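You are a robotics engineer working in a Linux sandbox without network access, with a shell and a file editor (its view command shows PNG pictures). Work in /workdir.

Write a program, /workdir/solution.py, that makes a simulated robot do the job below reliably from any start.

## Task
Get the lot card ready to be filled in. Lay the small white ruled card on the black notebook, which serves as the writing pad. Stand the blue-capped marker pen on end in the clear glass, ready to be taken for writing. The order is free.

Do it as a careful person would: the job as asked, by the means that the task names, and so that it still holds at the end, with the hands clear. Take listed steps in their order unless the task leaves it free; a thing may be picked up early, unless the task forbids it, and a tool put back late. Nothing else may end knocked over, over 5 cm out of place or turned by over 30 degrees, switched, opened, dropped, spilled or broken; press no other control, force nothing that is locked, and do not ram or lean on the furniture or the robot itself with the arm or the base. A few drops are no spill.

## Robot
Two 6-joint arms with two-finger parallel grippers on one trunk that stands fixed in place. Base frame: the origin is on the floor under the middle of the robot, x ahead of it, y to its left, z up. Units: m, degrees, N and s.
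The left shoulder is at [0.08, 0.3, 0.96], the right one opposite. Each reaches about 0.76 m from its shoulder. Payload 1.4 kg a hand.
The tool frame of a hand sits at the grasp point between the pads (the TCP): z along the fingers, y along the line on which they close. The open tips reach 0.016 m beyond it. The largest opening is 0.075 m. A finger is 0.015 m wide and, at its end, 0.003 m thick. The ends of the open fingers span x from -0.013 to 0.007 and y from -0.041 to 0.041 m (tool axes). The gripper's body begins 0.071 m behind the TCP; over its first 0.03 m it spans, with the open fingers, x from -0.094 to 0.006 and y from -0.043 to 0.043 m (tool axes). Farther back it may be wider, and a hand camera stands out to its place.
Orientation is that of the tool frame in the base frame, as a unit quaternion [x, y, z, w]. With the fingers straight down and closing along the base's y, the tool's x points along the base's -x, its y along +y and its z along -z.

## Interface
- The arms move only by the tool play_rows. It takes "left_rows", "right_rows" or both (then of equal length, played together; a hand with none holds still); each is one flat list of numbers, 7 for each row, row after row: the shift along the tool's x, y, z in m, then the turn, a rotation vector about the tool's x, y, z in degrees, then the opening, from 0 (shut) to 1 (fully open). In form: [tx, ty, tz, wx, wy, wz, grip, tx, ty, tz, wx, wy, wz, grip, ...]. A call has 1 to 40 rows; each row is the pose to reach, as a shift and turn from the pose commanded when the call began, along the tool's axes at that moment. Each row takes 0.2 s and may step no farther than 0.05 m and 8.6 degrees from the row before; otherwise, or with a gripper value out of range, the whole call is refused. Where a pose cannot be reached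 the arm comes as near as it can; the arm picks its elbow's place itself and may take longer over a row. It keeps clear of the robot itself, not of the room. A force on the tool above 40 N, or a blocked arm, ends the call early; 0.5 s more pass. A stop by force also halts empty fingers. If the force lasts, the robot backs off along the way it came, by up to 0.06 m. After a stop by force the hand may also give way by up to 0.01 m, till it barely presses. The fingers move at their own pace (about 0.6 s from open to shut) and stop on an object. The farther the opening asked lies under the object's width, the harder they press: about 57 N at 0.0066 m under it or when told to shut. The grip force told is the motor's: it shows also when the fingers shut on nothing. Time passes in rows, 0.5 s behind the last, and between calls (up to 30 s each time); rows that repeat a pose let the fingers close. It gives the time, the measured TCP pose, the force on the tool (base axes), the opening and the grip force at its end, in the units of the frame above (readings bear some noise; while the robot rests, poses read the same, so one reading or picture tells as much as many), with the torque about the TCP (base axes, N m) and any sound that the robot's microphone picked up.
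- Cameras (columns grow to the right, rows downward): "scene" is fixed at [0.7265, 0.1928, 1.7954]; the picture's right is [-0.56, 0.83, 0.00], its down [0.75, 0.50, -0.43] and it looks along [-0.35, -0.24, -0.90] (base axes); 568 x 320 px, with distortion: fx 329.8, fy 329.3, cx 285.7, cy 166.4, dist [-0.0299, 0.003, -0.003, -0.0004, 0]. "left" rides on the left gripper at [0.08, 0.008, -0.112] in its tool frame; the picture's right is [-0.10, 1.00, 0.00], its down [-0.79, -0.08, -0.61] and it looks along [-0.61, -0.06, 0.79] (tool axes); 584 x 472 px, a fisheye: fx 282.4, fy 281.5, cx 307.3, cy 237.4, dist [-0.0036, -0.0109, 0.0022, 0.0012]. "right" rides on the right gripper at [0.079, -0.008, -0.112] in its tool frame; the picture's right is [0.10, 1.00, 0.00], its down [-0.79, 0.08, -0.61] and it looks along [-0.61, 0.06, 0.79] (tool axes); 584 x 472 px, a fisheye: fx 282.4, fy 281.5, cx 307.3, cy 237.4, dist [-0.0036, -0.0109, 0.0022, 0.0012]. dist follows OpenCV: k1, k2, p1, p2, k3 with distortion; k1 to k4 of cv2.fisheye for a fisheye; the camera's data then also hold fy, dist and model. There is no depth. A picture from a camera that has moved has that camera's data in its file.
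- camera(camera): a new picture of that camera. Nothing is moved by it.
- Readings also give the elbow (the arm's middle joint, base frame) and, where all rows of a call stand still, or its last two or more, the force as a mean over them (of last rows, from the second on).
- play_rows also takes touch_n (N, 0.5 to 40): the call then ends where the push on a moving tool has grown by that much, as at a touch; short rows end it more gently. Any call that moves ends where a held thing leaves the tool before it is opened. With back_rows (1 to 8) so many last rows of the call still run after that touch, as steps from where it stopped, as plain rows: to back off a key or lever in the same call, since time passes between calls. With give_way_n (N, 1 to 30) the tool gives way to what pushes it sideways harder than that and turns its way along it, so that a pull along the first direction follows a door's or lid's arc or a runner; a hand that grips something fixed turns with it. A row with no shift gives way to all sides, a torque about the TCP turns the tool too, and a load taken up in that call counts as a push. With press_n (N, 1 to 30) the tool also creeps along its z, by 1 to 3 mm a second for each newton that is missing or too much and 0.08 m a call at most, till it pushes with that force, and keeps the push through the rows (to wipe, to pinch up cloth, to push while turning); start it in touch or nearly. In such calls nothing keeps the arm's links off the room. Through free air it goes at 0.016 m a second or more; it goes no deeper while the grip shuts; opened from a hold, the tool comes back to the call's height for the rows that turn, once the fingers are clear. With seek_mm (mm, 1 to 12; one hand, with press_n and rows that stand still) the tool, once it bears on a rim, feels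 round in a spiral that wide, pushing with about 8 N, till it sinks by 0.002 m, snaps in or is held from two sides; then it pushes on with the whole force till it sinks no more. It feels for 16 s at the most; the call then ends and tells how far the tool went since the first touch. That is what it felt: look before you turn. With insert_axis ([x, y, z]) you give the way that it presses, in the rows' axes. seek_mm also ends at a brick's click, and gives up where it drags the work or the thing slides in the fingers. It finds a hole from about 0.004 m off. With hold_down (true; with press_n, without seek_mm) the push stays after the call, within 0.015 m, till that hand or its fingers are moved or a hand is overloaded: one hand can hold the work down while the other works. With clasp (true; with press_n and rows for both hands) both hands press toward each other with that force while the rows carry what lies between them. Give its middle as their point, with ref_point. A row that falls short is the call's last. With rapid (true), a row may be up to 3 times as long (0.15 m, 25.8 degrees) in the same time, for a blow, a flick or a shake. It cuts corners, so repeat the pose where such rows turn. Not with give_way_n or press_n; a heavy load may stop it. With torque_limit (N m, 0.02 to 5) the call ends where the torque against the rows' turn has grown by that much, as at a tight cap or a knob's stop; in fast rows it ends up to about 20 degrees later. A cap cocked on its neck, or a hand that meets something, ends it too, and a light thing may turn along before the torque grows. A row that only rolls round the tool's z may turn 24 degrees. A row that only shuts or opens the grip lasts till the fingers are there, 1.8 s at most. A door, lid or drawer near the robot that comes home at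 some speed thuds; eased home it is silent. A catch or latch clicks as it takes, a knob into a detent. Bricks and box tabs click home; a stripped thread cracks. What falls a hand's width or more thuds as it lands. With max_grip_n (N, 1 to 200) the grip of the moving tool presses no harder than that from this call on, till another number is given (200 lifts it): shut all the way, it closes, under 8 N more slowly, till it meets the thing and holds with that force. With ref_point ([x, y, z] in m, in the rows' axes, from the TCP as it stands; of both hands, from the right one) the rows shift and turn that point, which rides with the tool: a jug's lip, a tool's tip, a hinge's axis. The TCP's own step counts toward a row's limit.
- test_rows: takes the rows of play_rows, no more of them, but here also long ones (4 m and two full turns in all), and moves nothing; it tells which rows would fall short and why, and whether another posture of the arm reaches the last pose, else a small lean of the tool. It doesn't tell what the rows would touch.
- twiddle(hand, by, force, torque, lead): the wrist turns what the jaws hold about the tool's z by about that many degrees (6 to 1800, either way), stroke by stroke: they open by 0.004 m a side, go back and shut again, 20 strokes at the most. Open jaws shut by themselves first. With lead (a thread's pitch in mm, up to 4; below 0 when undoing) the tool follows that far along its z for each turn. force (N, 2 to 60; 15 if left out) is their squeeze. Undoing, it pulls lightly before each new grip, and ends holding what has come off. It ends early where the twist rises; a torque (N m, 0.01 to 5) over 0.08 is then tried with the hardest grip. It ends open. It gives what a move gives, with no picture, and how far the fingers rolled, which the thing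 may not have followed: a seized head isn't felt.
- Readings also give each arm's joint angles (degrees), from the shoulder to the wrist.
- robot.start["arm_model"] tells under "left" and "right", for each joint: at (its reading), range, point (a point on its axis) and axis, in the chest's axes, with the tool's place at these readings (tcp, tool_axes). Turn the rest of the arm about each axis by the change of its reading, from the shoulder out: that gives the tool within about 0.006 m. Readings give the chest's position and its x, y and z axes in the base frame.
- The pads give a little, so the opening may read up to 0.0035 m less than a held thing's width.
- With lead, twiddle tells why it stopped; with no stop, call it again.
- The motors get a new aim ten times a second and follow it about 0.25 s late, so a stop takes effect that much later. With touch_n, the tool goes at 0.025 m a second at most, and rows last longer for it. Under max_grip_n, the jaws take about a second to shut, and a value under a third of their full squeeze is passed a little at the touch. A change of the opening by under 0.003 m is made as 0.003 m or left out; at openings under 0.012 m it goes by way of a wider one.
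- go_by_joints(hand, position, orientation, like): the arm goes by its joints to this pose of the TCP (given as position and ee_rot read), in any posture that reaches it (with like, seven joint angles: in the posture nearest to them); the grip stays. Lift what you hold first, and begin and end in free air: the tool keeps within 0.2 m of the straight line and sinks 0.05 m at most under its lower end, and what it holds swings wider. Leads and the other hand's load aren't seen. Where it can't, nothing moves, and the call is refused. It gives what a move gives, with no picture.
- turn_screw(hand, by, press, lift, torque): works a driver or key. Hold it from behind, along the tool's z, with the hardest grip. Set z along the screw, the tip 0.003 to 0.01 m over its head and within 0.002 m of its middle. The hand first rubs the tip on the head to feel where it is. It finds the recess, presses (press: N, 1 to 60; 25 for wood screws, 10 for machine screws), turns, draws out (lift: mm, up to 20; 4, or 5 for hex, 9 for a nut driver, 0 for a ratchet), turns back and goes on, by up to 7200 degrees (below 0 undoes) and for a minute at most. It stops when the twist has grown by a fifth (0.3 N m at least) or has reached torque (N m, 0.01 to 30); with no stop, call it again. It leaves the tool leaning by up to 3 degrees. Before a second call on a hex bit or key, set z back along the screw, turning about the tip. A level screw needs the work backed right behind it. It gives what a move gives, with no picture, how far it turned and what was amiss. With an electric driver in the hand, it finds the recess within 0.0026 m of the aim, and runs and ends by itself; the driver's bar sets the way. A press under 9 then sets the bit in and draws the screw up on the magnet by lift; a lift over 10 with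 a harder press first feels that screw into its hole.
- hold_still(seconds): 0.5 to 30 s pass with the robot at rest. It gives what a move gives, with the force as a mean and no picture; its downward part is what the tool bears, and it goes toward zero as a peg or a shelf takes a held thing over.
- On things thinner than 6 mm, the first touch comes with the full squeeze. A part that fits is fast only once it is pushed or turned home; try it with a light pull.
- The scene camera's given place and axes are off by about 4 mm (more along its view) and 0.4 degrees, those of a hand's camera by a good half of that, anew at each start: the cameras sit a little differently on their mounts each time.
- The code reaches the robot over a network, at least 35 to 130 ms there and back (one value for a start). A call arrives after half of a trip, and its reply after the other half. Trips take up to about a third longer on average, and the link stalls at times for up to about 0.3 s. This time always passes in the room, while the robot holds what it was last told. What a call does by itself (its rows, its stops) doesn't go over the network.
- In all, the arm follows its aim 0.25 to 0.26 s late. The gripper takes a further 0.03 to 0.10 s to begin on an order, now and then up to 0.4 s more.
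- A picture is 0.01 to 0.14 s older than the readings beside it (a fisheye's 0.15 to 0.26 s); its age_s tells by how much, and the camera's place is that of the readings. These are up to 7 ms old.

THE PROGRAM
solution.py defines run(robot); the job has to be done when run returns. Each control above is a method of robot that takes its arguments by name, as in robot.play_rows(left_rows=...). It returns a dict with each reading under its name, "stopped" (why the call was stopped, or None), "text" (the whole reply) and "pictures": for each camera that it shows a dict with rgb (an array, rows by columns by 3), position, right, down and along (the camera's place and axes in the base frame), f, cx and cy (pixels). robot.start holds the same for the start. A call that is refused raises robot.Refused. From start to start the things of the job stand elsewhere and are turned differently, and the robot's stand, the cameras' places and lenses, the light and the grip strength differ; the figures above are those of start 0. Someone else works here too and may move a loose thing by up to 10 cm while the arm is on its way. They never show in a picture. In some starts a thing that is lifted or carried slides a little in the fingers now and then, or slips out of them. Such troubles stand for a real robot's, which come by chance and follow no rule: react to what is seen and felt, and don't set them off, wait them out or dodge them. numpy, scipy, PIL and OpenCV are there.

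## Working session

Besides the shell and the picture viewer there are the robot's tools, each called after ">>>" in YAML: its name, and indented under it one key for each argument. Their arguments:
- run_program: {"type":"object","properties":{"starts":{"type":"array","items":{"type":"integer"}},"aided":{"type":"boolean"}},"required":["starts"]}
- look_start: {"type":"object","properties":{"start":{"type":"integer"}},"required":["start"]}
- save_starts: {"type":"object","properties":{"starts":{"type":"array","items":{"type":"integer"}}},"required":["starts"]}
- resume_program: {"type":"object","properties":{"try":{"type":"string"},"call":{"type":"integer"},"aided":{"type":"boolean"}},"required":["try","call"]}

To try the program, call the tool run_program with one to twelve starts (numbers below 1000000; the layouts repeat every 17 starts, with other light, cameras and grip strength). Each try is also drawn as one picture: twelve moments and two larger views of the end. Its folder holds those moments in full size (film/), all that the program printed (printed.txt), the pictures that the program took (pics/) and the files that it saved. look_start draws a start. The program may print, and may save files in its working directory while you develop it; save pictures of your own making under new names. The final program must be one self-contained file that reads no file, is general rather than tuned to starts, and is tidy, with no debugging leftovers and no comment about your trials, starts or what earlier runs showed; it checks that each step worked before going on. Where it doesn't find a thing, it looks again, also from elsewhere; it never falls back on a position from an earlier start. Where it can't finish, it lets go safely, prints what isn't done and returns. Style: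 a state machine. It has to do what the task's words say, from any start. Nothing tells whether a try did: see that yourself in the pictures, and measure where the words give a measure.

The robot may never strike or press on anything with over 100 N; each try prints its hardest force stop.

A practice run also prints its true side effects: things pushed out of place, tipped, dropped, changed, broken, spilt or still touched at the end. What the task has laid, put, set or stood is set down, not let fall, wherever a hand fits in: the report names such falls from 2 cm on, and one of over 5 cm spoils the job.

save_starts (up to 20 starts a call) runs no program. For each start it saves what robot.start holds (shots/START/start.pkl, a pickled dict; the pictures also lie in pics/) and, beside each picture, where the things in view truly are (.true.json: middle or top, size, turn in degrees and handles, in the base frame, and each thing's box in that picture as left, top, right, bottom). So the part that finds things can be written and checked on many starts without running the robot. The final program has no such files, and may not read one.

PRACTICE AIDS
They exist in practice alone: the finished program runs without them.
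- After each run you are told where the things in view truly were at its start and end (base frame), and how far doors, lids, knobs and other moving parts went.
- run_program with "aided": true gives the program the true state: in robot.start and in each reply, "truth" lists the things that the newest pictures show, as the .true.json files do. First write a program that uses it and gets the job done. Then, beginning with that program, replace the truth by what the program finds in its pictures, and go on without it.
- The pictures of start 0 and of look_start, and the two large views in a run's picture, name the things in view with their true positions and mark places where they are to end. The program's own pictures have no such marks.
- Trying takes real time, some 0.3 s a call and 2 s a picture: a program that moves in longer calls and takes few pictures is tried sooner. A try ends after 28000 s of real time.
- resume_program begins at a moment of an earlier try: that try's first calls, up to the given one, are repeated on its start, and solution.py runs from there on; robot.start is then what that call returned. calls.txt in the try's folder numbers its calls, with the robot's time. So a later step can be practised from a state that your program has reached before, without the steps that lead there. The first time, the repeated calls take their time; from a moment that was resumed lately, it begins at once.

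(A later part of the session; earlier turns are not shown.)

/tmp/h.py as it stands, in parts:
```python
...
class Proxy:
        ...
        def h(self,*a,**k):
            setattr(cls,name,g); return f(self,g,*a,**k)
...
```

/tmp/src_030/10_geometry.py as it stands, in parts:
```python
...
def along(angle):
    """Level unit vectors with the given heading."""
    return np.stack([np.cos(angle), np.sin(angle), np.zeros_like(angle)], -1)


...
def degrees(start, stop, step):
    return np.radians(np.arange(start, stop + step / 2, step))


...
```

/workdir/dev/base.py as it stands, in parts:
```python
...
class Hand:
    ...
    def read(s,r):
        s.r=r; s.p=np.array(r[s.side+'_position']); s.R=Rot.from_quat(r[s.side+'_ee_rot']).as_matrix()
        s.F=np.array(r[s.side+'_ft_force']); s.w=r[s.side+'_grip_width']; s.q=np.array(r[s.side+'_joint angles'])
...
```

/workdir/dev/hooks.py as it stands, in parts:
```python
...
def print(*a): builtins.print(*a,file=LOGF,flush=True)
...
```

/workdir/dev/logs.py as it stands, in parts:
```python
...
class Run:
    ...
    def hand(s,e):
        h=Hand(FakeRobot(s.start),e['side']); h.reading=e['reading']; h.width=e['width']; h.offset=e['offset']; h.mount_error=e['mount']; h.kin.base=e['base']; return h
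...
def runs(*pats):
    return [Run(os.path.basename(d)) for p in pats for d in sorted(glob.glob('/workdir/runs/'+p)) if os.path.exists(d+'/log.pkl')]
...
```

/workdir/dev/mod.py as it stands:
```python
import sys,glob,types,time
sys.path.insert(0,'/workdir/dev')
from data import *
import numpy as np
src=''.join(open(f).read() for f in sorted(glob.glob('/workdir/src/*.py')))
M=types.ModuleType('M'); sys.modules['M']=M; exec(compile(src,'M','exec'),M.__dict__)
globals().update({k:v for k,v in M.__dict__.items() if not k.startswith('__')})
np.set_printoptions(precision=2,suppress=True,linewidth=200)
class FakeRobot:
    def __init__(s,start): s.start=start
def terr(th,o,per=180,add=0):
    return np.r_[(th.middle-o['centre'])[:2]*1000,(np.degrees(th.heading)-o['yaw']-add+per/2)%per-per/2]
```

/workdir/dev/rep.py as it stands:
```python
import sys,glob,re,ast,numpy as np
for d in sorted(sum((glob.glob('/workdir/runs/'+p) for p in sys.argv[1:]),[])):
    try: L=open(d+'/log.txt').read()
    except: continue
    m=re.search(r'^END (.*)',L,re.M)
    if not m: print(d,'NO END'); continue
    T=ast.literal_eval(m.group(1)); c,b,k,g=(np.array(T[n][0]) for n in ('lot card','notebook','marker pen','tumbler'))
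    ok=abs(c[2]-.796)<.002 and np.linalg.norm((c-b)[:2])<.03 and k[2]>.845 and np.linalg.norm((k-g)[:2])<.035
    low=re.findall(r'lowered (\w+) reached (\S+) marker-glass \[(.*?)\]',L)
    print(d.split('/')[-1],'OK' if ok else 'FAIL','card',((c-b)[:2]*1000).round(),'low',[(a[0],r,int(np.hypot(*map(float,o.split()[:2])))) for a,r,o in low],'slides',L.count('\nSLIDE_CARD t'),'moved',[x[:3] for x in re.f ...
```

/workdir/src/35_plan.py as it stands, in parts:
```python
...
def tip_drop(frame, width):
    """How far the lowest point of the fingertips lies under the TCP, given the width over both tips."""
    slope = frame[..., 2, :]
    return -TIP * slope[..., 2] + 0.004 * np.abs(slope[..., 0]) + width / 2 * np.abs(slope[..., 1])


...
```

>>> run_program:
  starts: [83,84,85,86,87,88,89,90,91,92,93,94]
  aided: true

```text
start 83: the program ran to its end; ended at 161 s after 88 calls; force stops 0; side effects: none; picture: runs/034_start83/film.png
truly, at the start (base frame, m): lot card middle [0.614, 0.179, 0.783], turned 4.0 degrees; notebook middle [0.514, 0.345, 0.788], turned 174.0 degrees; marker pen middle [0.512, -0.122, 0.791], turned 171.0 degrees; tumbler middle [0.596, -0.272, 0.828], turned 10.0 degrees; large carrier bag middle [0.575, -0.607, 0.782], its own corners [[0.455, -0.45, 0.782], [0.455, -0.77, 0.782], [0.695, -0.77, 0.782], [0.695, -0.45, 0.784]], 100% lying open; paper offcut middle [0.763, 0.368, 0.787], turned -89.0 degrees; paper offcut middle [0.752, 0.423, 0.785], turned -90.0 degrees; paper offcut middle [0.796, 0.345, 0.785], turned -86.0 degrees; paper offcut middle [0.773, 0.43, 0.787], turned -90.0 degrees; long paper trimming middle [0.786, 0.41, 0.792], its own corners [[0.718, 0.466, 0.79], [0.75, 0.42, 0.796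], [0.86, 0.36, 0.785], [0.729, 0.475, 0.789]], 100% lying open; paper offcut middle [0.801, 0.387, 0.787], turned -90.0 degrees; paper offcut middle [0.784, 0.424, 0.789], turned -89.0 degrees; paper offcut middle [0.77, 0.466, 0.809], turned -99.0 degrees; paper offcut middle [0.766, 0.479, 0.784], turned -90.0 degrees
truly, at the end (base frame, m): lot card middle [0.513, 0.341, 0.796], turned -6.0 degrees; notebook middle [0.514, 0.345, 0.788], turned 174.0 degrees; marker pen middle [0.592, -0.275, 0.861], turned 73.0 degrees; tumbler middle [0.596, -0.272, 0.828], turned 10.0 degrees; large carrier bag middle [0.575, -0.607, 0.782], its own corners [[0.455, -0.45, 0.782], [0.455, -0.77, 0.782], [0.695, -0.77, 0.782], [0.695, -0.45, 0.784]], 100% lying open

start 84: the program ran to its end; ended at 159 s after 85 calls; force stops 0; side effects: none; picture: runs/034_start84/film.png
truly, at the start (base frame, m): lot card middle [0.488, 0.077, 0.783], turned 82.0 degrees; notebook middle [0.57, 0.288, 0.788], turned -176.0 degrees; marker pen middle [0.519, -0.077, 0.791], turned -62.0 degrees; tumbler middle [0.597, -0.375, 0.828], turned 10.0 degrees; paper offcut middle [0.752, 0.323, 0.785], turned -90.0 degrees; paper offcut middle [0.763, 0.268, 0.787], turned -89.0 degrees; paper offcut middle [0.773, 0.33, 0.787], turned -90.0 degrees; paper offcut middle [0.77, 0.366, 0.809], turned -99.0 degrees; paper offcut middle [0.766, 0.379, 0.784], turned -90.0 degrees; long paper trimming middle [0.786, 0.31, 0.792], its own corners [[0.718, 0.366, 0.79], [0.75, 0.32, 0.796], [0.86, 0.26, 0.785], [0.729, 0.375, 0.789]], 100% lying open; paper offcut middle [0.784, 0.324, 0.789], turned -89.0 degrees; paper offcut middle [0.801, 0.287, 0.787],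 turned -90.0 degrees; paper offcut middle [0.796, 0.245, 0.785], turned -86.0 degrees
truly, at the end (base frame, m): lot card middle [0.576, 0.284, 0.796], turned 100.0 degrees; notebook middle [0.57, 0.288, 0.788], turned -176.0 degrees; marker pen middle [0.597, -0.377, 0.861], turned -57.0 degrees; tumbler middle [0.597, -0.375, 0.828], turned 10.0 degrees; large carrier bag middle [0.575, -0.707, 0.782], its own corners [[0.455, -0.55, 0.782], [0.455, -0.87, 0.782], [0.695, -0.87, 0.782], [0.695, -0.55, 0.784]], 100% lying open; kitchen scale middle [0.58, 0.79, 0.791], turned -90.0 degrees
truly, parts that move: kitchen scale tare button slides from 0 (shut) to 2 (open) mm: -0 at the start, -0 to -0 on the way, -0 at the end

start 85: the program ran to its end; ended at 226 s after 131 calls; force stops 0; side effects: none; picture: runs/034_start85/film.png
truly, at the start (base frame, m): lot card middle [0.613, 0.03, 0.783], turned -113.0 degrees; notebook middle [0.554, 0.275, 0.788], turned -164.0 degrees; marker pen middle [0.516, -0.134, 0.791], turned -109.0 degrees; tumbler middle [0.481, -0.27, 0.828], turned 128.0 degrees; paper offcut middle [0.752, 0.273, 0.785], turned -90.0 degrees; paper offcut middle [0.763, 0.218, 0.787], turned -89.0 degrees; paper offcut middle [0.773, 0.28, 0.787], turned -90.0 degrees; paper offcut middle [0.77, 0.316, 0.809], turned -99.0 degrees; paper offcut middle [0.766, 0.329, 0.784], turned -90.0 degrees; long paper trimming middle [0.786, 0.26, 0.792], its own corners [[0.718, 0.316, 0.79], [0.75, 0.27, 0.796], [0.86, 0.21, 0.785], [0.729, 0.325, 0.789]], 100% lying open; paper offcut middle [0.784, 0.274, 0.789], turned -89.0 degrees; kitchen scale tare button middle [0.494, 0.685, 0.801], slid to -0.0 (shut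 0.0, open 0.002); paper offcut middle [0.801, 0.237, 0.787], turned -90.0 degrees; paper offcut middle [0.796, 0.195, 0.785], turned -86.0 degrees
truly, at the end (base frame, m): lot card middle [0.556, 0.27, 0.796], turned -72.0 degrees; notebook middle [0.553, 0.274, 0.788], turned -164.0 degrees; marker pen middle [0.48, -0.274, 0.861], turned -50.0 degrees; tumbler middle [0.481, -0.27, 0.828], turned 128.0 degrees; kitchen scale tare button middle [0.494, 0.685, 0.801], slid to -0.0 (shut 0.0, open 0.002); kitchen scale middle [0.58, 0.74, 0.791], turned -90.0 degrees; large carrier bag middle [0.575, -0.757, 0.782], its own corners [[0.455, -0.6, 0.782], [0.455, -0.92, 0.782], [0.695, -0.92, 0.782], [0.695, -0.6, 0.784]], 100% lying open
truly, parts that move: kitchen scale tare button slides from 0 (shut) to 2 (open) mm: -0 at the start, -0 to -0 on the way, -0 at the end
1x    >> 68.5 stopped in row 5 (right hand): the held thing left the tool; 1x STAND_MARKER: right hand: stopped in row 5 (right hand): the held thin; 1x    >> 94.6 stopped in row 14 (right hand): the held thing left the too; 1x STAND_MARKER: right hand: stopped in row 14 (right hand): the held thi

start 86: the program ran to its end; ended at 191 s after 104 calls; force stops 0; side effects: none; picture: runs/034_start86/film.png
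truly, at the start (base frame, m): lot card middle [0.483, 0.039, 0.783], turned -90.0 degrees; notebook middle [0.532, 0.235, 0.788], turned 63.0 degrees; marker pen middle [0.522, -0.194, 0.791], turned 140.0 degrees; tumbler middle [0.642, -0.141, 0.828], turned -91.0 degrees; paper offcut middle [0.763, 0.318, 0.787], turned -89.0 degrees; paper offcut middle [0.752, 0.373, 0.785], turned -90.0 degrees; paper offcut middle [0.773, 0.38, 0.787], turned -90.0 degrees; long paper trimming middle [0.786, 0.36, 0.792], its own corners [[0.718, 0.416, 0.79], [0.75, 0.37, 0.796], [0.86, 0.31, 0.785], [0.729, 0.425, 0.789]], 100% lying open; paper offcut middle [0.796, 0.295, 0.785], turned -86.0 degrees; paper offcut middle [0.77, 0.416, 0.809], turned -99.0 degrees; paper offcut middle [0.801, 0.337, 0.787], turned -90.0 degrees; paper offcut middle [0.784, 0.374, 0.789], turned -89.0 degrees; paper offcut middle [0.766, 0.429, 0.784], turned -90.0 degrees; large carrier bag middle [0.575, -0.657, 0.782], its own corners [[0.455, -0.5, 0.782], [0.455, -0.82, 0.782], [0.695, -0.82, 0.782], [0.695, -0.5, 0.784]], 100% lying open
truly, at the end (base frame, m): lot card middle [0.531, 0.237, 0.796], turned -32.0 degrees; notebook middle [0.532, 0.235, 0.788], turned 63.0 degrees; marker pen middle [0.637, -0.143, 0.861], turned 20.0 degrees; tumbler middle [0.642, -0.141, 0.828], turned -91.0 degrees; large carrier bag middle [0.575, -0.657, 0.782], its own corners [[0.455, -0.5, 0.782], [0.455, -0.82, 0.782], [0.695, -0.82, 0.782], [0.695, -0.5, 0.784]], 100% lying open; kitchen scale middle [0.58, 0.84, 0.791], turned -90.0 degrees
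truly, parts that move: kitchen scale tare button slides from 0 (shut) to 2 (open) mm: -0 at the start, -0 to -0 on the way, -0 at the end
1x SLIDE_CARD: the fingertip is not on the card

start 87: the program ran to its end; ended at 157 s after 85 calls; force stops 0; side effects: none; picture: runs/034_start87/film.png
truly, at the start (base frame, m): lot card middle [0.56, 0.13, 0.783], turned 168.0 degrees; notebook middle [0.552, 0.385, 0.788], turned -153.0 degrees; marker pen middle [0.559, -0.2, 0.791], turned -39.0 degrees; tumbler middle [0.56, -0.365, 0.828], turned -72.0 degrees; paper offcut middle [0.763, 0.318, 0.787], turned -89.0 degrees; paper offcut middle [0.752, 0.373, 0.785], turned -90.0 degrees; paper offcut middle [0.773, 0.38, 0.787], turned -90.0 degrees; long paper trimming middle [0.786, 0.36, 0.792], its own corners [[0.718, 0.416, 0.79], [0.75, 0.37, 0.796], [0.86, 0.31, 0.785], [0.729, 0.425, 0.789]], 100% lying open; paper offcut middle [0.796, 0.295, 0.785], turned -86.0 degrees; paper offcut middle [0.77, 0.416, 0.809], turned -99.0 degrees; paper offcut middle [0.801, 0.337, 0.787], turned -90.0 degrees; paper offcut middle [0.784, 0.374, 0.789], turned -89.0 degrees; paper offcut middle [0.766, 0.429, 0.784], turned -90.0 degrees; large carrier bag middle [0.575, -0.657, 0.782], its own corners [[0.455, -0.5, 0.782], [0.455, -0.82, 0.782], [0.695, -0.82, 0.782], [0.695, -0.5, 0.784]], 100% lying open
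truly, at the end (base frame, m): lot card middle [0.549, 0.388, 0.796], turned -154.0 degrees; notebook middle [0.552, 0.385, 0.788], turned -153.0 degrees; marker pen middle [0.555, -0.37, 0.861], turned 54.0 degrees; tumbler middle [0.56, -0.365, 0.828], turned -72.0 degrees; kitchen scale tare button middle [0.494, 0.785, 0.801], slid to -0.0 (shut 0.0, open 0.002); large carrier bag middle [0.575, -0.657, 0.782], its own corners [[0.455, -0.5, 0.782], [0.455, -0.82, 0.782], [0.695, -0.82, 0.782], [0.695, -0.5, 0.784]], 100% lying open; kitchen scale middle [0.58, 0.84, 0.791], turned -90.0 degrees
truly, parts that move: kitchen scale tare button slides from 0 (shut) to 2 (open) mm: -0 at the start, -0 to -0 on the way, -0 at the end

start 88: the program ran to its end; ended at 209 s after 118 calls; force stops 0; side effects: none; picture: runs/034_start88/film.png
truly, at the start (base frame, m): lot card middle [0.588, 0.018, 0.783], turned 21.0 degrees; notebook middle [0.57, 0.29, 0.788], turned 174.0 degrees; marker pen middle [0.635, -0.192, 0.791], turned -78.0 degrees; tumbler middle [0.559, -0.382, 0.828], turned -100.0 degrees; paper offcut middle [0.763, 0.318, 0.787], turned -89.0 degrees; paper offcut middle [0.752, 0.373, 0.785], turned -90.0 degrees; paper offcut middle [0.773, 0.38, 0.787], turned -90.0 degrees; long paper trimming middle [0.786, 0.36, 0.792], its own corners [[0.718, 0.416, 0.79], [0.75, 0.37, 0.796], [0.86, 0.31, 0.785], [0.729, 0.425, 0.789]], 100% lying open; paper offcut middle [0.77, 0.416, 0.809], turned -99.0 degrees; paper offcut middle [0.796, 0.295, 0.785], turned -86.0 degrees; paper offcut middle [0.801, 0.337, 0.787], turned -90.0 degrees; paper offcut middle [0.784, 0.374, 0.789], turned -89.0 degrees; paper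 offcut middle [0.766, 0.429, 0.784], turned -90.0 degrees; large carrier bag middle [0.575, -0.657, 0.782], its own corners [[0.455, -0.5, 0.782], [0.455, -0.82, 0.782], [0.695, -0.82, 0.782], [0.695, -0.5, 0.784]], 100% lying open
truly, at the end (base frame, m): lot card middle [0.573, 0.293, 0.796], turned 71.0 degrees; notebook middle [0.569, 0.289, 0.788], turned 174.0 degrees; marker pen middle [0.563, -0.383, 0.861], turned -116.0 degrees; tumbler middle [0.559, -0.382, 0.828], turned -100.0 degrees; large carrier bag middle [0.575, -0.657, 0.782], its own corners [[0.455, -0.5, 0.782], [0.455, -0.82, 0.782], [0.695, -0.82, 0.782], [0.695, -0.5, 0.784]], 100% lying open
truly, parts that move: kitchen scale tare button slides from 0 (shut) to 2 (open) mm: -0 at the start, -0 to -0 on the way, -0 at the end
1x    >> 83.3 stopped in row 5 (right hand): the held thing left the tool; 1x STAND_MARKER: right hand: stopped in row 5 (right hand): the held thin

start 89: the program ran to its end; ended at 171 s after 98 calls; force stops 0; side effects: none; picture: runs/034_start89/film.png
truly, at the start (base frame, m): lot card middle [0.573, 0.104, 0.783], turned 77.0 degrees; notebook middle [0.539, 0.405, 0.788], turned -171.0 degrees; marker pen middle [0.584, -0.124, 0.791], turned -97.0 degrees; tumbler middle [0.515, -0.385, 0.828], turned -62.0 degrees; paper offcut middle [0.763, 0.318, 0.787], turned -89.0 degrees; paper offcut middle [0.752, 0.373, 0.785], turned -90.0 degrees; paper offcut middle [0.773, 0.38, 0.787], turned -90.0 degrees; long paper trimming middle [0.786, 0.36, 0.792], its own corners [[0.718, 0.416, 0.79], [0.75, 0.37, 0.796], [0.86, 0.31, 0.785], [0.729, 0.425, 0.789]], 100% lying open; paper offcut middle [0.77, 0.416, 0.809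], turned -99.0 degrees; paper offcut middle [0.796, 0.295, 0.785], turned -86.0 degrees; paper offcut middle [0.801, 0.337, 0.787], turned -90.0 degrees; paper offcut middle [0.784, 0.374, 0.789], turned -89.0 degrees; paper offcut middle [0.766, 0.429, 0.784], turned -90.0 degrees; large carrier bag middle [0.575, -0.657, 0.782], its own corners [[0.455, -0.5, 0.782], [0.455, -0.82, 0.782], [0.695, -0.82, 0.782], [0.695, -0.5, 0.784]], 100% lying open
truly, at the end (base frame, m): lot card middle [0.546, 0.398, 0.796], turned 105.0 degrees; notebook middle [0.539, 0.405, 0.788], turned -171.0 degrees; marker pen middle [0.515, -0.384, 0.861], turned 58.0 degrees; tumbler middle [0.515, -0.385, 0.828], turned -62.0 degrees; kitchen scale tare button middle [0.494, 0.785, 0.801], slid to -0.0 (shut 0.0, open 0.002); large carrier bag middle [0.575, -0.657, 0.782], its own corners [[0.455, -0.5, 0.782], [0.455, -0.82, 0.782], [0.695, -0.82, 0.782], [0.695, -0.5, 0.784]], 100% lying open; kitchen scale middle [0.58, 0.84, 0.791], turned -90.0 degrees
truly, parts that move: kitchen scale tare button slides from 0 (shut) to 2 (open) mm: -0 at the start, -0 to -0 on the way, -0 at the end

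start 90: the program ran to its end; ended at 166 s after 93 calls; force stops 0; side effects: none; picture: runs/034_start90/film.png
truly, at the start (base frame, m): lot card middle [0.611, -0.053, 0.783], turned 146.0 degrees; notebook middle [0.548, 0.281, 0.788], turned -23.0 degrees; marker pen middle [0.527, -0.145, 0.791], turned -175.0 degrees; tumbler middle [0.631, -0.337, 0.828], turned -127.0 degrees; paper offcut middle [0.752, 0.273, 0.785], turned -90.0 degrees; paper offcut middle [0.763, 0.218, 0.787], turned -89.0 degrees; paper offcut middle [0.773, 0.28, 0.787], turned -90.0 degrees; paper offcut middle [0.77, 0.316, 0.809], turned -99.0 degrees; paper offcut middle [0.766, 0.329, 0.784], turned -90.0 degrees; long paper trimming middle [0.786, 0.26, 0.792], its own corners [[0.718, 0.316, 0.79], [0.75, 0.27, 0.796], [0.86, 0.21, 0.785], [0.729, 0.325, 0.789]], 100% lying open; kitchen scale tare button middle [0.494, 0.685, 0.801], slid to -0.0 (shut 0.0, open 0.002); paper offcut middle [0.784, 0.274, 0.789], turned -89.0 degrees; paper offcut middle [0.801, 0.237, 0.787], turned -90.0 degrees; paper offcut middle [0.796, 0.195, 0.785], turned -86.0 degrees
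truly, at the end (base frame, m): lot card middle [0.546, 0.277, 0.796], turned 159.0 degrees; notebook middle [0.548, 0.281, 0.788], turned -23.0 degrees; marker pen middle [0.635, -0.326, 0.854], turned 83.0 degrees; tumbler middle [0.631, -0.337, 0.828], turned -127.0 degrees; kitchen scale tare button middle [0.494, 0.685, 0.801], slid to -0.0 (shut 0.0, open 0.002); kitchen scale middle [0.58, 0.74, 0.791], turned -90.0 degrees; large carrier bag middle [0.575, -0.757, 0.782], its own corners [[0.455, -0.6, 0.782], [0.455, -0.92, 0.782], [0.695, -0.92, 0.782], [0.695, -0.6, 0.784]], 100% lying open
truly, parts that move: kitchen scale tare button slides from 0 (shut) to 2 (open) mm: -0 at the start, -0 to -0 on the way, -0 at the end

start 91: the program ran to its end; ended at 256 s after 138 calls; force stops 0; side effects: none; picture: runs/034_start91/film.png
truly, at the start (base frame, m): lot card middle [0.535, 0.047, 0.783], turned -179.0 degrees; notebook middle [0.566, 0.231, 0.788], turned 28.0 degrees; marker pen middle [0.501, -0.11, 0.791], turned 159.0 degrees; tumbler middle [0.602, -0.264, 0.828], turned 170.0 degrees; paper offcut middle [0.763, 0.318, 0.787], turned -89.0 degrees; paper offcut middle [0.752, 0.373, 0.785], turned -90.0 degrees; paper offcut middle [0.773, 0.38, 0.787], turned -90.0 degrees; long paper trimming middle [0.786, 0.36, 0.792], its own corners [[0.718, 0.416, 0.79], [0.75, 0.37, 0.796], [0.86, 0.31, 0.785], [0.729, 0.425, 0.789]], 100% lying open; paper offcut middle [0.796, 0.295, 0.785], turned -86.0 degrees; paper offcut middle [0.77, 0.416, 0.809], turned -99.0 degrees; paper offcut middle [0.801, 0.337, 0.787], turned -90.0 degrees; paper offcut middle [0.784, 0.374, 0.789], turned -89.0 degrees; paper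 offcut middle [0.766, 0.429, 0.784], turned -90.0 degrees; large carrier bag middle [0.575, -0.657, 0.782], its own corners [[0.455, -0.5, 0.782], [0.455, -0.82, 0.782], [0.695, -0.82, 0.782], [0.695, -0.5, 0.784]], 100% lying open
truly, at the end (base frame, m): lot card middle [0.562, 0.232, 0.796], turned -153.0 degrees; notebook middle [0.565, 0.231, 0.788], turned 28.0 degrees; marker pen middle [0.595, -0.286, 0.86], turned -114.0 degrees; tumbler middle [0.602, -0.264, 0.828], turned 170.0 degrees; large carrier bag middle [0.575, -0.657, 0.782], its own corners [[0.455, -0.5, 0.782], [0.455, -0.82, 0.782], [0.695, -0.82, 0.782], [0.695, -0.5, 0.784]], 100% lying open
truly, parts that move: kitchen scale tare button slides from 0 (shut) to 2 (open) mm: -0 at the start, -0 to -0 on the way, -0 at the end
1x    >> 72.3 stopped in row 5 (right hand): the held thing left the tool; 1x STAND_MARKER: right hand: stopped in row 5 (right hand): the held thin; 1x    >> 96.4 stopped in row 10 (right hand): the held thing left the too; 1x TAKE_MARKER: right hand: stopped in row 10 (right hand): the held thin; 1x    >> 123.8 stopped in row 6 (right hand): the held thing left the too; 1x TAKE_MARKER: right hand: stopped in row 6 (right hand): the held thing

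start 92: the program ran to its end; ended at 194 s after 109 calls; force stops 0; side effects: none; picture: runs/034_start92/film.png
truly, at the start (base frame, m): lot card middle [0.53, 0.071, 0.783], turned 95.0 degrees; notebook middle [0.531, 0.262, 0.788], turned -60.0 degrees; marker pen middle [0.563, -0.082, 0.791], turned -32.0 degrees; tumbler middle [0.567, -0.326, 0.828], turned -134.0 degrees; paper offcut middle [0.763, 0.318, 0.787], turned -89.0 degrees; paper offcut middle [0.752, 0.373, 0.785], turned -90.0 degrees; paper offcut middle [0.773, 0.38, 0.787], turned -90.0 degrees; long paper trimming middle [0.786, 0.36, 0.792], its own corners [[0.718, 0.416, 0.79], [0.75, 0.37, 0.796], [0.86, 0.31, 0.785], [0.729, 0.425, 0.789]], 100% lying open; paper offcut middle [0.796, 0.295, 0.785], turned -86.0 degrees; paper offcut middle [0.77, 0.416, 0.809], turned -99.0 degrees; paper offcut middle [0.801, 0.337, 0.787], turned -90.0 degrees; paper offcut middle [0.784, 0.374, 0.789], turned -89.0 degrees; paper offcut middle [0.766, 0.429, 0.784], turned -90.0 degrees; large carrier bag middle [0.575, -0.657, 0.782], its own corners [[0.455, -0.5, 0.782], [0.455, -0.82, 0.782], [0.695, -0.82, 0.782], [0.695, -0.5, 0.784]], 100% lying open
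truly, at the end (base frame, m): lot card middle [0.533, 0.26, 0.796], turned 120.0 degrees; notebook middle [0.531, 0.262, 0.788], turned -60.0 degrees; marker pen middle [0.56, -0.316, 0.853], turned -69.0 degrees; tumbler middle [0.567, -0.326, 0.828], turned -134.0 degrees; kitchen scale tare button middle [0.494, 0.785, 0.801], slid to -0.0 (shut 0.0, open 0.002); large carrier bag middle [0.575, -0.657, 0.782], its own corners [[0.455, -0.5, 0.782], [0.455, -0.82, 0.782], [0.695, -0.82, 0.782], [0.695, -0.5, 0.784]], 100% lying open; kitchen scale middle [0.58, 0.84, 0.791], turned -90.0 degrees
truly, parts that move: kitchen scale tare button slides from 0 (shut) to 2 (open) mm: -0 at the start, -0 to -0 on the way, -0 at the end

start 93: the program ran to its end; ended at 165 s after 88 calls; force stops 0; side effects: none; picture: runs/034_start93/film.png
truly, at the start (base frame, m): lot card middle [0.614, 0.027, 0.783], turned -72.0 degrees; notebook middle [0.594, 0.245, 0.788], turned 27.0 degrees; marker pen middle [0.594, -0.129, 0.791], turned 50.0 degrees; tumbler middle [0.542, -0.272, 0.828], turned -140.0 degrees; paper offcut middle [0.802, 0.373, 0.785], turned -90.0 degrees; paper offcut middle [0.813, 0.318, 0.787], turned -89.0 degrees; large carrier bag middle [0.625, -0.657, 0.782], its own corners [[0.505, -0.5, 0.782], [0.505, -0.82, 0.782], [0.745, -0.82, 0.782], [0.745, -0.5, 0.784]], 100% lying open; paper offcut middle [0.823, 0.38, 0.787], turned -90.0 degrees
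truly, at the end (base frame, m): lot card middle [0.602, 0.243, 0.796], turned -67.0 degrees; notebook middle [0.594, 0.245, 0.788], turned 27.0 degrees; marker pen middle [0.545, -0.267, 0.861], turned 61.0 degrees; tumbler middle [0.542, -0.271, 0.828], turned -140.0 degrees; large carrier bag middle [0.625, -0.657, 0.782], its own corners [[0.505, -0.5, 0.782], [0.505, -0.82, 0.782], [0.745, -0.82, 0.782], [0.745, -0.5, 0.784]], 100% lying open
truly, parts that move: kitchen scale tare button slides from 0 (shut) to 2 (open) mm: -0 at the start, -0 to -0 on the way, -0 at the end

start 94: the program ran to its end; ended at 188 s after 102 calls; force stops 0; side effects: none; picture: runs/034_start94/film.png
truly, at the start (base frame, m): lot card middle [0.622, 0.055, 0.783], turned 170.0 degrees; notebook middle [0.54, 0.295, 0.788], turned -156.0 degrees; marker pen middle [0.574, -0.126, 0.791], turned 125.0 degrees; tumbler middle [0.49, -0.295, 0.828], turned -132.0 degrees; paper offcut middle [0.763, 0.318, 0.787], turned -89.0 degrees; paper offcut middle [0.752, 0.373, 0.785], turned -90.0 degrees; paper offcut middle [0.773, 0.38, 0.787], turned -90.0 degrees; long paper trimming middle [0.786, 0.36, 0.792], its own corners [[0.718, 0.416, 0.79], [0.75, 0.37, 0.796], [0.86, 0.31, 0.785], [0.729, 0.425, 0.789]], 100% lying open; paper offcut middle [0.796, 0.295, 0.785], turned -86.0 degrees; paper offcut middle [0.77, 0.416, 0.809], turned -99.0 degrees; paper offcut middle [0.801, 0.337, 0.787], turned -90.0 degrees; paper offcut middle [0.784, 0.374, 0.789], turned -89.0 degrees; paper offcut middle [0.766, 0.429, 0.784], turned -90.0 degrees; large carrier bag middle [0.575, -0.657, 0.782], its own corners [[0.455, -0.5, 0.782], [0.455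, -0.82, 0.782], [0.695, -0.82, 0.782], [0.695, -0.5, 0.784]], 100% lying open
truly, at the end (base frame, m): lot card middle [0.541, 0.292, 0.796], turned 142.0 degrees; notebook middle [0.54, 0.295, 0.788], turned -156.0 degrees; marker pen middle [0.487, -0.288, 0.861], turned -79.0 degrees; tumbler middle [0.49, -0.295, 0.828], turned -132.0 degrees; large carrier bag middle [0.575, -0.657, 0.782], its own corners [[0.455, -0.5, 0.782], [0.455, -0.82, 0.782], [0.695, -0.82, 0.782], [0.695, -0.5, 0.784]], 100% lying open
truly, parts that move: kitchen scale tare button slides from 0 (shut) to 2 (open) mm: -0 at the start, -0 to -0 on the way, -0 at the end
```

```bash
cd /workdir && python dev/rep.py '034*'; for s in 91 85 88; do echo == $s; grep -v '>>' runs/034_start$s/log.txt | cut -c1-150 | sed -n '/^TAKE_MARKER t/,/^SLIDE_CARD t/p' | grep -v '^INSPECT\|standing\|^SURVEY\|^RECOVER' | head -40; done; echo == 86; sed -n '/^SLIDE_CARD t/,$p' runs/034_start86/log.txt | cut -c1-150 | head -30
```

```text
034_start83 OK card [-1. -4.] low [('T', '-5', 5)] slides 1 moved ['lot', 'lot']
034_start84 OK card [ 6. -4.] low [('T', '-8', 2)] slides 1 moved ['lot', 'lot']
034_start85 OK card [ 3. -4.] low [('T', '-5', 4)] slides 2 moved ['lot', 'lot']
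034_start86 OK card [-1.  2.] low [('T', '-4', 3)] slides 3 moved ['lot', 'lot']
034_start87 OK card [-3.  3.] low [('T', '-5', 10)] slides 1 moved ['lot', 'lot']
034_start88 OK card [4. 4.] low [('T', '-5', 0)] slides 1 moved ['mar', 'lot', 'lot']
034_start89 OK card [ 7. -7.] low [('T', '-4', 2)] slides 2 moved ['lot', 'lot']
034_start90 OK card [-2. -4.] low [('T', '12', 15)] slides 2 moved ['mar', 'lot', 'lot']
034_start91 OK card [-3.  1.] low [('T', '2', 7)] slides 1 moved ['mar', 'lot', 'lot']
034_start92 OK card [ 2. -2.] low [('T', '12', 14)] slides 2 moved ['mar', 'lot', 'lot']
034_start93 OK card [ 8. -2.] low [('T', '-11', 1)] slides 1 moved ['lot']
034_start94 OK card [ 1. -3.] low [('T', '-5', 3)] slides 2 moved ['lot', 'lot']
== 91
TAKE_MARKER t=54 call 27 c[-6  7] b[-6  7] m[-4  6] g[-9  6]
    [held marker pen t=70.1] [-38.    1.7  32.6] tilt 1
    hold mid [-36.5  -0.   31.8] ang -57 cap moved 7.1
STAND_MARKER t=70 call 37 c[-6  7] b[-6  7] m- g[-9  6]
    [held marker pen t=72.3] [ 52.5 -24.4 122.2] tilt 54
STAND_MARKER: right hand: stopped in row 5 (right hand): the held thing left the tool; the commanded pose is now the measured one
TAKE_MARKER t=81 call 42 c[-6  7] b[-6  7] m[-3  6] g[-8  6]
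    [held marker pen t=96.4] [-9.9 39.9 76.9] tilt 60
TAKE_MARKER: right hand: stopped in row 10 (right hand): the held thing left the tool; the commanded pose is now the measured one
    [held marker pen t=97.7] [-10.2  58.3  79.6] tilt 54
    [held marker pen t=99.5] [ 17.9  59.3 130. ] tilt 54
TAKE_MARKER t=108 call 57 c[-6  7] b[-6  7] m[-5  7] g[-10   6]
    [held marker pen t=123.8] [-22.7 -41.8  64. ] tilt 145
TAKE_MARKER: right hand: stopped in row 6 (right hand): the held thing left the tool; the commanded pose is now the measured one
    [held marker pen t=126.9] [  8.5 -40.7 115.6] tilt 145
TAKE_MARKER t=136 call 72 c[-6  7] b[-6  7] m[-3  8] g[-9  6]
    [held marker pen t=152.0] [-33.1  -1.   41.1] tilt 149
    hold mid [-31.5   0.   39.3] ang -47 cap moved 8.5
STAND_MARKER t=152 call 82 c[-6  7] b[-6  7] m- g[-9  6]
    hold mid [-31.5   0.   39.3] ang -47 cap moved 0.0
    glass stays None [-9  6]
    [held marker pen t=163.2] [-33.6   0.7  36.4] tilt 146
    hold mid [-32.8   0.   40.9] ang -48 cap moved 2.5
    glass stays None [-10   2]
    [held marker pen t=172.8] [-31.7  -0.9  40.3] tilt 96
    glass stays True [-10   2]
    lowered True reached 2 marker-glass [-5. -6. 34.] tilt 95 lean 6
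    [moved marker pen t=180.0] [-4. -6.  0.] to [ 593. -276.  862.] -135.0 101 tcp dist 56
    [moved marker pen t=182.1] [  2. -10.  -2.] to [ 595. -286.  860.] -114.0 109 tcp dist 121
SLIDE_CARD t=194 call 105 c[-6  7] b[-6  7] m- g[-8  9]
== 85
TAKE_MARKER t=52 call 27 c[-8  0] b[-7 -4] m[-6  1] g[-11   1]
    [moved marker pen t=63.5] [-5.  2.  0.] to [ 511. -132.  791.] -109.0 15 tcp dist 48
    [held marker pen t=66.4] [47.7  5.2 10.7] tilt 17
    hold mid [50.5  0.   7.8] ang 96 butt moved 9.5
STAND_MARKER t=66 call 36 c[-8  0] b[-7 -4] m- g[-11   1]
    [held marker pen t=68.5] [ 24.9  46.5 113.4] tilt 179
STAND_MARKER: right hand: stopped in row 5 (right hand): the held thing left the tool; the commanded pose is now the measured one
TAKE_MARKER t=77 call 41 c[-8  0] b[-7 -4] m[-9  2] g[-11   1]
    [moved marker pen t=88.4] [-6.  3.  0.] to [ 581. -116.  791.] -108.0 164 tcp dist 54
    [held marker pen t=91.3] [-48.6   3.2  15.1] tilt 165
    hold mid [-49.1  -0.   16.8] ang -85 cap moved 3.6
STAND_MARKER t=91 call 50 c[-8  0] b[-7 -4] m- g[-11   1]
    [held marker pen t=94.6] [-21.4 -34.3 118.5] tilt 126
STAND_MARKER: right hand: stopped in row 14 (right hand): the held thing left the tool; the commanded pose is now the measured one
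TAKE_MARKER t=102 call 55 c[-8  0] b[-7 -4] m[-8  3] g[-11   1]
    [held marker pen t=119.9] [-46.9   0.8  26.7] tilt 126
    hold mid [-43.9   0.   33.4] ang -64 cap moved 6.4
STAND_MARKER t=120 call 68 c[-8  0] b[-7 -4] m- g[-11   1]
    [held marker pen t=125.8] [-40.8   0.8  24.7] tilt 90
    hold mid [-42.8   0.   30.9] ang -62 cap moved 2.0
    glass stays True [-11   1]
    glass stays True [-11   1]
    lowered True reached -5 marker-glass [-2. -4. 34.] tilt 90 lean 0
SLIDE_CARD t=152 call 87 c[-8  0] b[-7 -4] m- g[-6  4]
== 88
TAKE_MARKER t=53 call 27 c[9 2] b[10  0] m[9 4] g[6 5]
    [moved marker pen t=61.6] [-15.  75.   0.] to [ 620. -117.  791.] -78.0 0 tcp dist 88
TAKE_MARKER t=62 call 32 c[9 2] b[10  0] m[ 23 -76] g[6 5]
    [held marker pen t=81.6] [-39.6   1.2  30. ] tilt 14
    hold mid [-42.4   0.   33.7] ang -65 cap moved 1.5
STAND_MARKER t=82 call 43 c[9 2] b[10  0] m- g[6 5]
    [held marker pen t=83.3] [ -1.1  29.6 128.6] tilt 54
STAND_MARKER: right hand: stopped in row 5 (right hand): the held thing left the tool; the commanded pose is now the measured one
TAKE_MARKER t=93 call 48 c[9 2] b[10  0] m[8 4] g[5 6]
    [held marker pen t=113.8] [45.5  1.6 18. ] tilt 45
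    hold mid [50.7  0.  20.5] ang 80 cap moved 2.0
STAND_MARKER t=114 call 61 c[9 2] b[10  0] m- g[5 6]
    [held marker pen t=118.3] [45.1 -1.3 23. ] tilt 90
    hold mid [50.7  0.  20.5] ang 80 cap moved 0.0
    glass stays True [5 6]
    glass stays True [5 6]
    lowered True reached -5 marker-glass [ 0.  0. 34.] tilt 89 lean 0
SLIDE_CARD t=146 call 83 c[9 2] b[10  0] m- g[7 8]
== 86
SLIDE_CARD t=109 call 60 c[7 2] b[9 3] m- g[ 5 -1]
    [moved lot card t=114.3] [  7. -71.   0.] to [490. -32. 783.] -90.0 0 tcp dist 57
    [moved lot card t=117.0] [0. 0. 7.] to [490. -32. 790.] -90.0 8 tcp dist 79
SLIDE_CARD: the fingertip is not on the card
RECOVER t=117 call 63 c[ 0 73] b[9 3] m- g[ 5 -1]
    [moved lot card t=120.0] [ 0. -1. -7.] to [490. -33. 783.] -90.0 0 tcp dist 84
SURVEY t=120 call 65 c[ 0 74] b[9 3] m- g[ 5 -1]
    standing 1 1.00
SLIDE_CARD t=125 call 67 c[7 2] b[9 3] m- g[ 5 -1]
    pressed: y -35 depth 52 tip 70 inside 19 c[10  1]  left tilt 36 roll 85
    pressed: y -44 depth 29 tip 37 inside 29 c[ 9 -3]  left tilt 37 roll 89
    pressed: y -43 depth 19 tip 26 inside 32 c[ 9 -2]  left tilt 38 roll 89
SLIDE_CARD t=140 call 76 c[ 9 -2] b[9 3] m- g[ 5 -1]
    pressed: y -44 depth 24 tip 45 inside 17 c[11  0]  left tilt 36 roll 85
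    pressed: y -44 depth 19 tip 39 inside 18 c[ 8 -2]  left tilt 37 roll 86
    pressed: y -42 depth 14 tip 31 inside 20 c[ 9 -2]  left tilt 37 roll 86
TAKE_CARD t=152 call 85 c[ 9 -2] b[9 3] m- g[ 5 -1]
    [moved lot card t=168.9] [2. 0. 9.] to [459. -40. 792.] -90.0 15 tcp dist 36
    [held lot card t=173.0] [-3.8  0.7 37.4] tilt 19
    hold mid [-4.1  0.  38.3] moved 4.2
LAY_CARD t=173 call 96 c- b[9 3] m- g[ 5 -1]
    hold mid [-4.8  0.  40.5] moved 2.3
    [moved lot card t=185.4] [  0.   3. -21.] to [531. 237. 796.] -32.0 0 tcp dist 53
SURVEY t=187 call 102 c- b[10  3] m- g[ 5 -1]
    standing 1 1.00
END {'lot card': ([0.531, 0.237, 0.796], -32.0, 0), 'notebook': ([0.532, 0.235, 0.788], 63.0, 0), 'marker pen': ([0.637, -0.143, 0.861], 20.0, 90), 't
```

```bash
cd /workdir && grep -l '_CARD: .*\(left the tool\|not in the fingers\)' runs/*/log.txt; cd dev; cat > t_bite.py <<'EOF'
from logs import *
import re
rows=[]
for r in runs('02[5-9]*','03*'):
    L=open(r.dir+'/log.txt').read()
    # one block for each grasp
    blocks=re.split(r'(?m)^TAKE_MARKER t=\d+ call (\d+)',L)[1:]
    for k in range(0,len(blocks),2):
        n0=int(blocks[k]); txt=blocks[k+1]; n1=int(blocks[k+2]) if k+2<len(blocks) else 10**6
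        es=[e for e in r.log if n0<e['n']<=n1 and e['state']=='TAKE_MARKER' and e['cam']!='scene' and .01<e['width']<.025]
        if not es: continue
        e=es[0]; h=r.hand(e); p,R=h.pose; T=e['T']['marker pen']
        c=np.array(T['centre'])+r.shift; a=along(np.radians(T['yaw']))
        cl=(c-p)@R; al=a@R
        zc=cl[2]-cl[0]*al[2]/al[0]
        txt=txt.split('SLIDE_CARD')[0]
        slip='left the tool' in txt
        rows.append((r.name,slip,(p[2]+ -tip_drop(R,.023)-(c[2]-.0088))*1000,zc*1000,e['width']*1000,np.degrees(np.arccos(-R[2,2])),np.degrees(np.arcsin(R[2,1])),np.degrees(np.arcsin(al[1]))))
A=np.array([x[1:] for x in rows],float); np.set_printoptions(precision=1,suppress=True,linewidth=200)
print(len(A),A[:,0].sum()); print('tip over bench, z of axis, width, tilt, bank, skew')
for s in (0,1):
    B=A[A[:,0]==s,1:]; B[:,4:]=np.abs(B[:,4:]); print('slip',s); print(np.percentile(B,[10,25,50,75,90],axis=0))
for x in rows:
    if x[1]: print(x[0],np.array(x[2:]))
EOF
python t_bite.py
```

```text
123 28.0
tip over bench, z of axis, width, tilt, bank, skew
slip 0
[[-5.2  2.4 15.5 15.6  0.1  0.1]
 [-3.5  4.6 15.6 25.1  0.2  0.3]
 [-1.7  6.8 16.7 25.6  0.5  0.6]
 [-0.2  8.6 18.9 31.   4.8  1.2]
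 [ 1.  10.5 19.2 40.6 13.5  1.6]]
slip 1
[[-3.3  4.5 15.6 10.4  0.1  0.1]
 [-1.2  7.2 15.7 14.4  0.3  0.2]
 [-0.3  8.8 16.8 25.3  5.2  0.7]
 [ 0.6 10.2 18.9 30.3 10.4  0.8]
 [ 1.6 10.9 19.2 31.3 15.4  1.2]]
025_start14 [ -3.1   5.6  18.5  10.4 -10.4  -0.2]
025_start14 [ -2.8   6.7  16.6  15.4 -15.4  -0.7]
025_start31 [ -0.4   9.5  18.7  11.3 -10.2   0.5]
028_start43 [ 1.5 10.7 19.2 26.2 -5.4 -0.1]
028_start44 [-3.3  4.7 18.9 19.9  0.2 -0.3]
028_start44 [-0.8  7.2 18.3 35.3  0.8 -0.4]
028_start48 [ -0.2   9.3  18.5  10.4 -10.4   1.2]
028_start48 [  1.1  10.8  18.9  10.3 -10.2   0.7]
028_start48 [  0.5  10.3  19.2  11.5 -10.3  -0.7]
029_start48 [  0.6  10.1  19.2  10.3 -10.3   1.1]
029_start51 [ -0.2  10.   15.7  15.4 -15.4   0.2]
029_start53 [-3.8  4.2 15.6 25.3 -0.8 -0.5]
029_start56 [-3.7  4.1 19.1 24.9 -0.  -0.7]
030_start68 [ -1.9   7.6  15.5  15.5 -15.5   0.3]
031_start11 [-3.6  4.1 15.5 30.4 -0.2 -1.6]
032_start77 [ 1.7 10.8 19.2 26.2 -5.1 -0.1]
033_start2 [-0.1  8.2 15.6 25.4 -0.6  0.9]
033_start6 [ 6.2 16.5 16.7 40.7 -1.8 -1.4]
033_start6 [-0.6  7.4 16.7 30.8 -0.1  0.1]
033_start6 [-0.9  7.1 16.7 25.7  0.   0.7]
033_start7 [-0.4  7.8 15.7 25.3 -0.3 -0.8]
033_start7 [-0.5  8.5 15.4 31.   5.3 -1.2]
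034_start85 [  0.6   9.8  15.7  15.9 -15.9   0.1]
034_start85 [  0.8  10.   19.1  11.3 -10.2   1.2]
034_start88 [ -0.6  11.3  16.8  32.1 -20.8   0.2]
034_start91 [ 0.   8.2 19.  30.3 -0.3 -0.8]
034_start91 [ 0.8  9.1 16.8 30.5 -0.3 -0.7]
034_start91 [ 2.6 11.2 16.8 30.3  0.1 -0.5]
```

```bash
cd /workdir/dev; cat >> t_bite.py <<'EOF'
print()
for lay in range(17):
    s=''
    for x in rows:
        if int(x[0].split('start')[1])%17==lay: s+=' %s:%s%.0f/%.0f/%.0f'%(x[0].split('start')[1],'X' if x[1] else '',x[3],x[5],x[6])
    print(lay,s)
for lo,hi in ((-9,4),(4,6),(6,8),(8,9.5),(9.5,10.5),(10.5,20)):
    m=(A[:,2]>=lo)&(A[:,2]<hi); print(lo,hi,m.sum(),A[m,0].sum())
for lo,hi in ((0,13),(13,18),(18,23),(23,28),(28,33),(33,90)):
    m=(A[:,4]>=lo)&(A[:,4]<hi); print('tilt',lo,hi,m.sum(),A[m,0].sum())
EOF
python t_bite.py | tail -30
```

```text
0  34:10/16/-16 51:X10/15/-15 51:7/18/-10 68:X8/15/-15 68:10/16/-16 0:10/16/-16 85:X10/16/-16 85:X10/11/-10 85:5/25/0
1  35:2/41/-0 52:3/5/-0 69:7/41/0 1:11/41/4 86:7/41/-0
2  36:8/30/-1 53:X4/25/-1 53:5/31/5 70:5/25/-0 2:X8/25/-1 2:8/31/5 87:6/25/-1
3  37:9/23/-10 54:10/25/-20 71:8/20/-20 3:5/40/-3 3:5/36/-1 3:6/35/-0 3:6/41/-1 3:5/10/-0 88:X11/32/-21 88:8/23/20
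4  38:8/36/0 55:14/40/-1 4:3/25/0 4:2/25/-0 72:6/36/0 4:4/30/1 4:4/25/0 89:7/35/0
5  39:7/25/0 56:X4/25/-0 56:1/35/0 73:8/25/-0 5:5/21/-0 90:11/21/-0
6  40:6/30/-1 57:8/20/-1 74:7/25/-0 6:8/31/-0 6:X17/41/-2 6:15/42/-7 6:X7/31/-0 6:X7/26/0 6:8/36/0 91:X8/30/-0 91:X9/30/-0 91:X11/30/0 91:11/41/-0
7  41:8/25/-0 58:8/25/-0 7:5/26/-0 75:4/25/-0 7:X8/25/-0 7:9/31/4 7:X8/31/5 7:9/31/0 7:8/26/-0 92:7/26/0
8  25:8/25/-3 8:8/27/-10 42:7/26/-26 59:5/31/-5 8:7/25/-0 76:12/29/-20 93:3/30/-5
9  9:11/22/-4 43:X11/26/-5 43:9/31/5 60:10/27/-5 77:X11/26/-5 77:10/31/5 94:11/27/-5
10  44:X5/20/0 44:X7/35/1 44:1/20/-0 61:5/46/-0 78:11/47/-0
11  45:6/11/10 62:6/35/-0 62:5/25/-0 11:X4/30/-0 11:2/31/0 11:6/41/-0 79:6/25/-0
12  46:1/35/-0 63:2/30/-0 12:2/25/-0 80:2/35/0
13  30:9/30/-0 47:9/31/-0 64:7/26/-0 81:9/31/-0
14  14:X6/10/-10 14:X7/15/-15 14:7/15/-15 31:X10/11/-10 31:7/26/5 48:X9/10/-10 48:X11/10/-10 48:X10/12/-10 48:8/26/5 48:10/10/-4 48:X10/10/-10 48:10/11/-10 65:6/10/-10 82:15/30/-26
15  15:3/25/-1 49:4/25/-0 66:4/25/-1 83:4/25/-1
16  50:2/5/5 67:0/7/5 84:1/7/5
-9 4 17 0.0
4 6 25 5.0
6 8 31 6.0
8 9.5 20 5.0
9.5 10.5 14 6.0
10.5 20 16 6.0
tilt 0 13 16 7.0
tilt 13 18 9 4.0
tilt 18 23 8 1.0
tilt 23 28 40 7.0
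tilt 28 33 26 7.0
tilt 33 90 24 2.0
```

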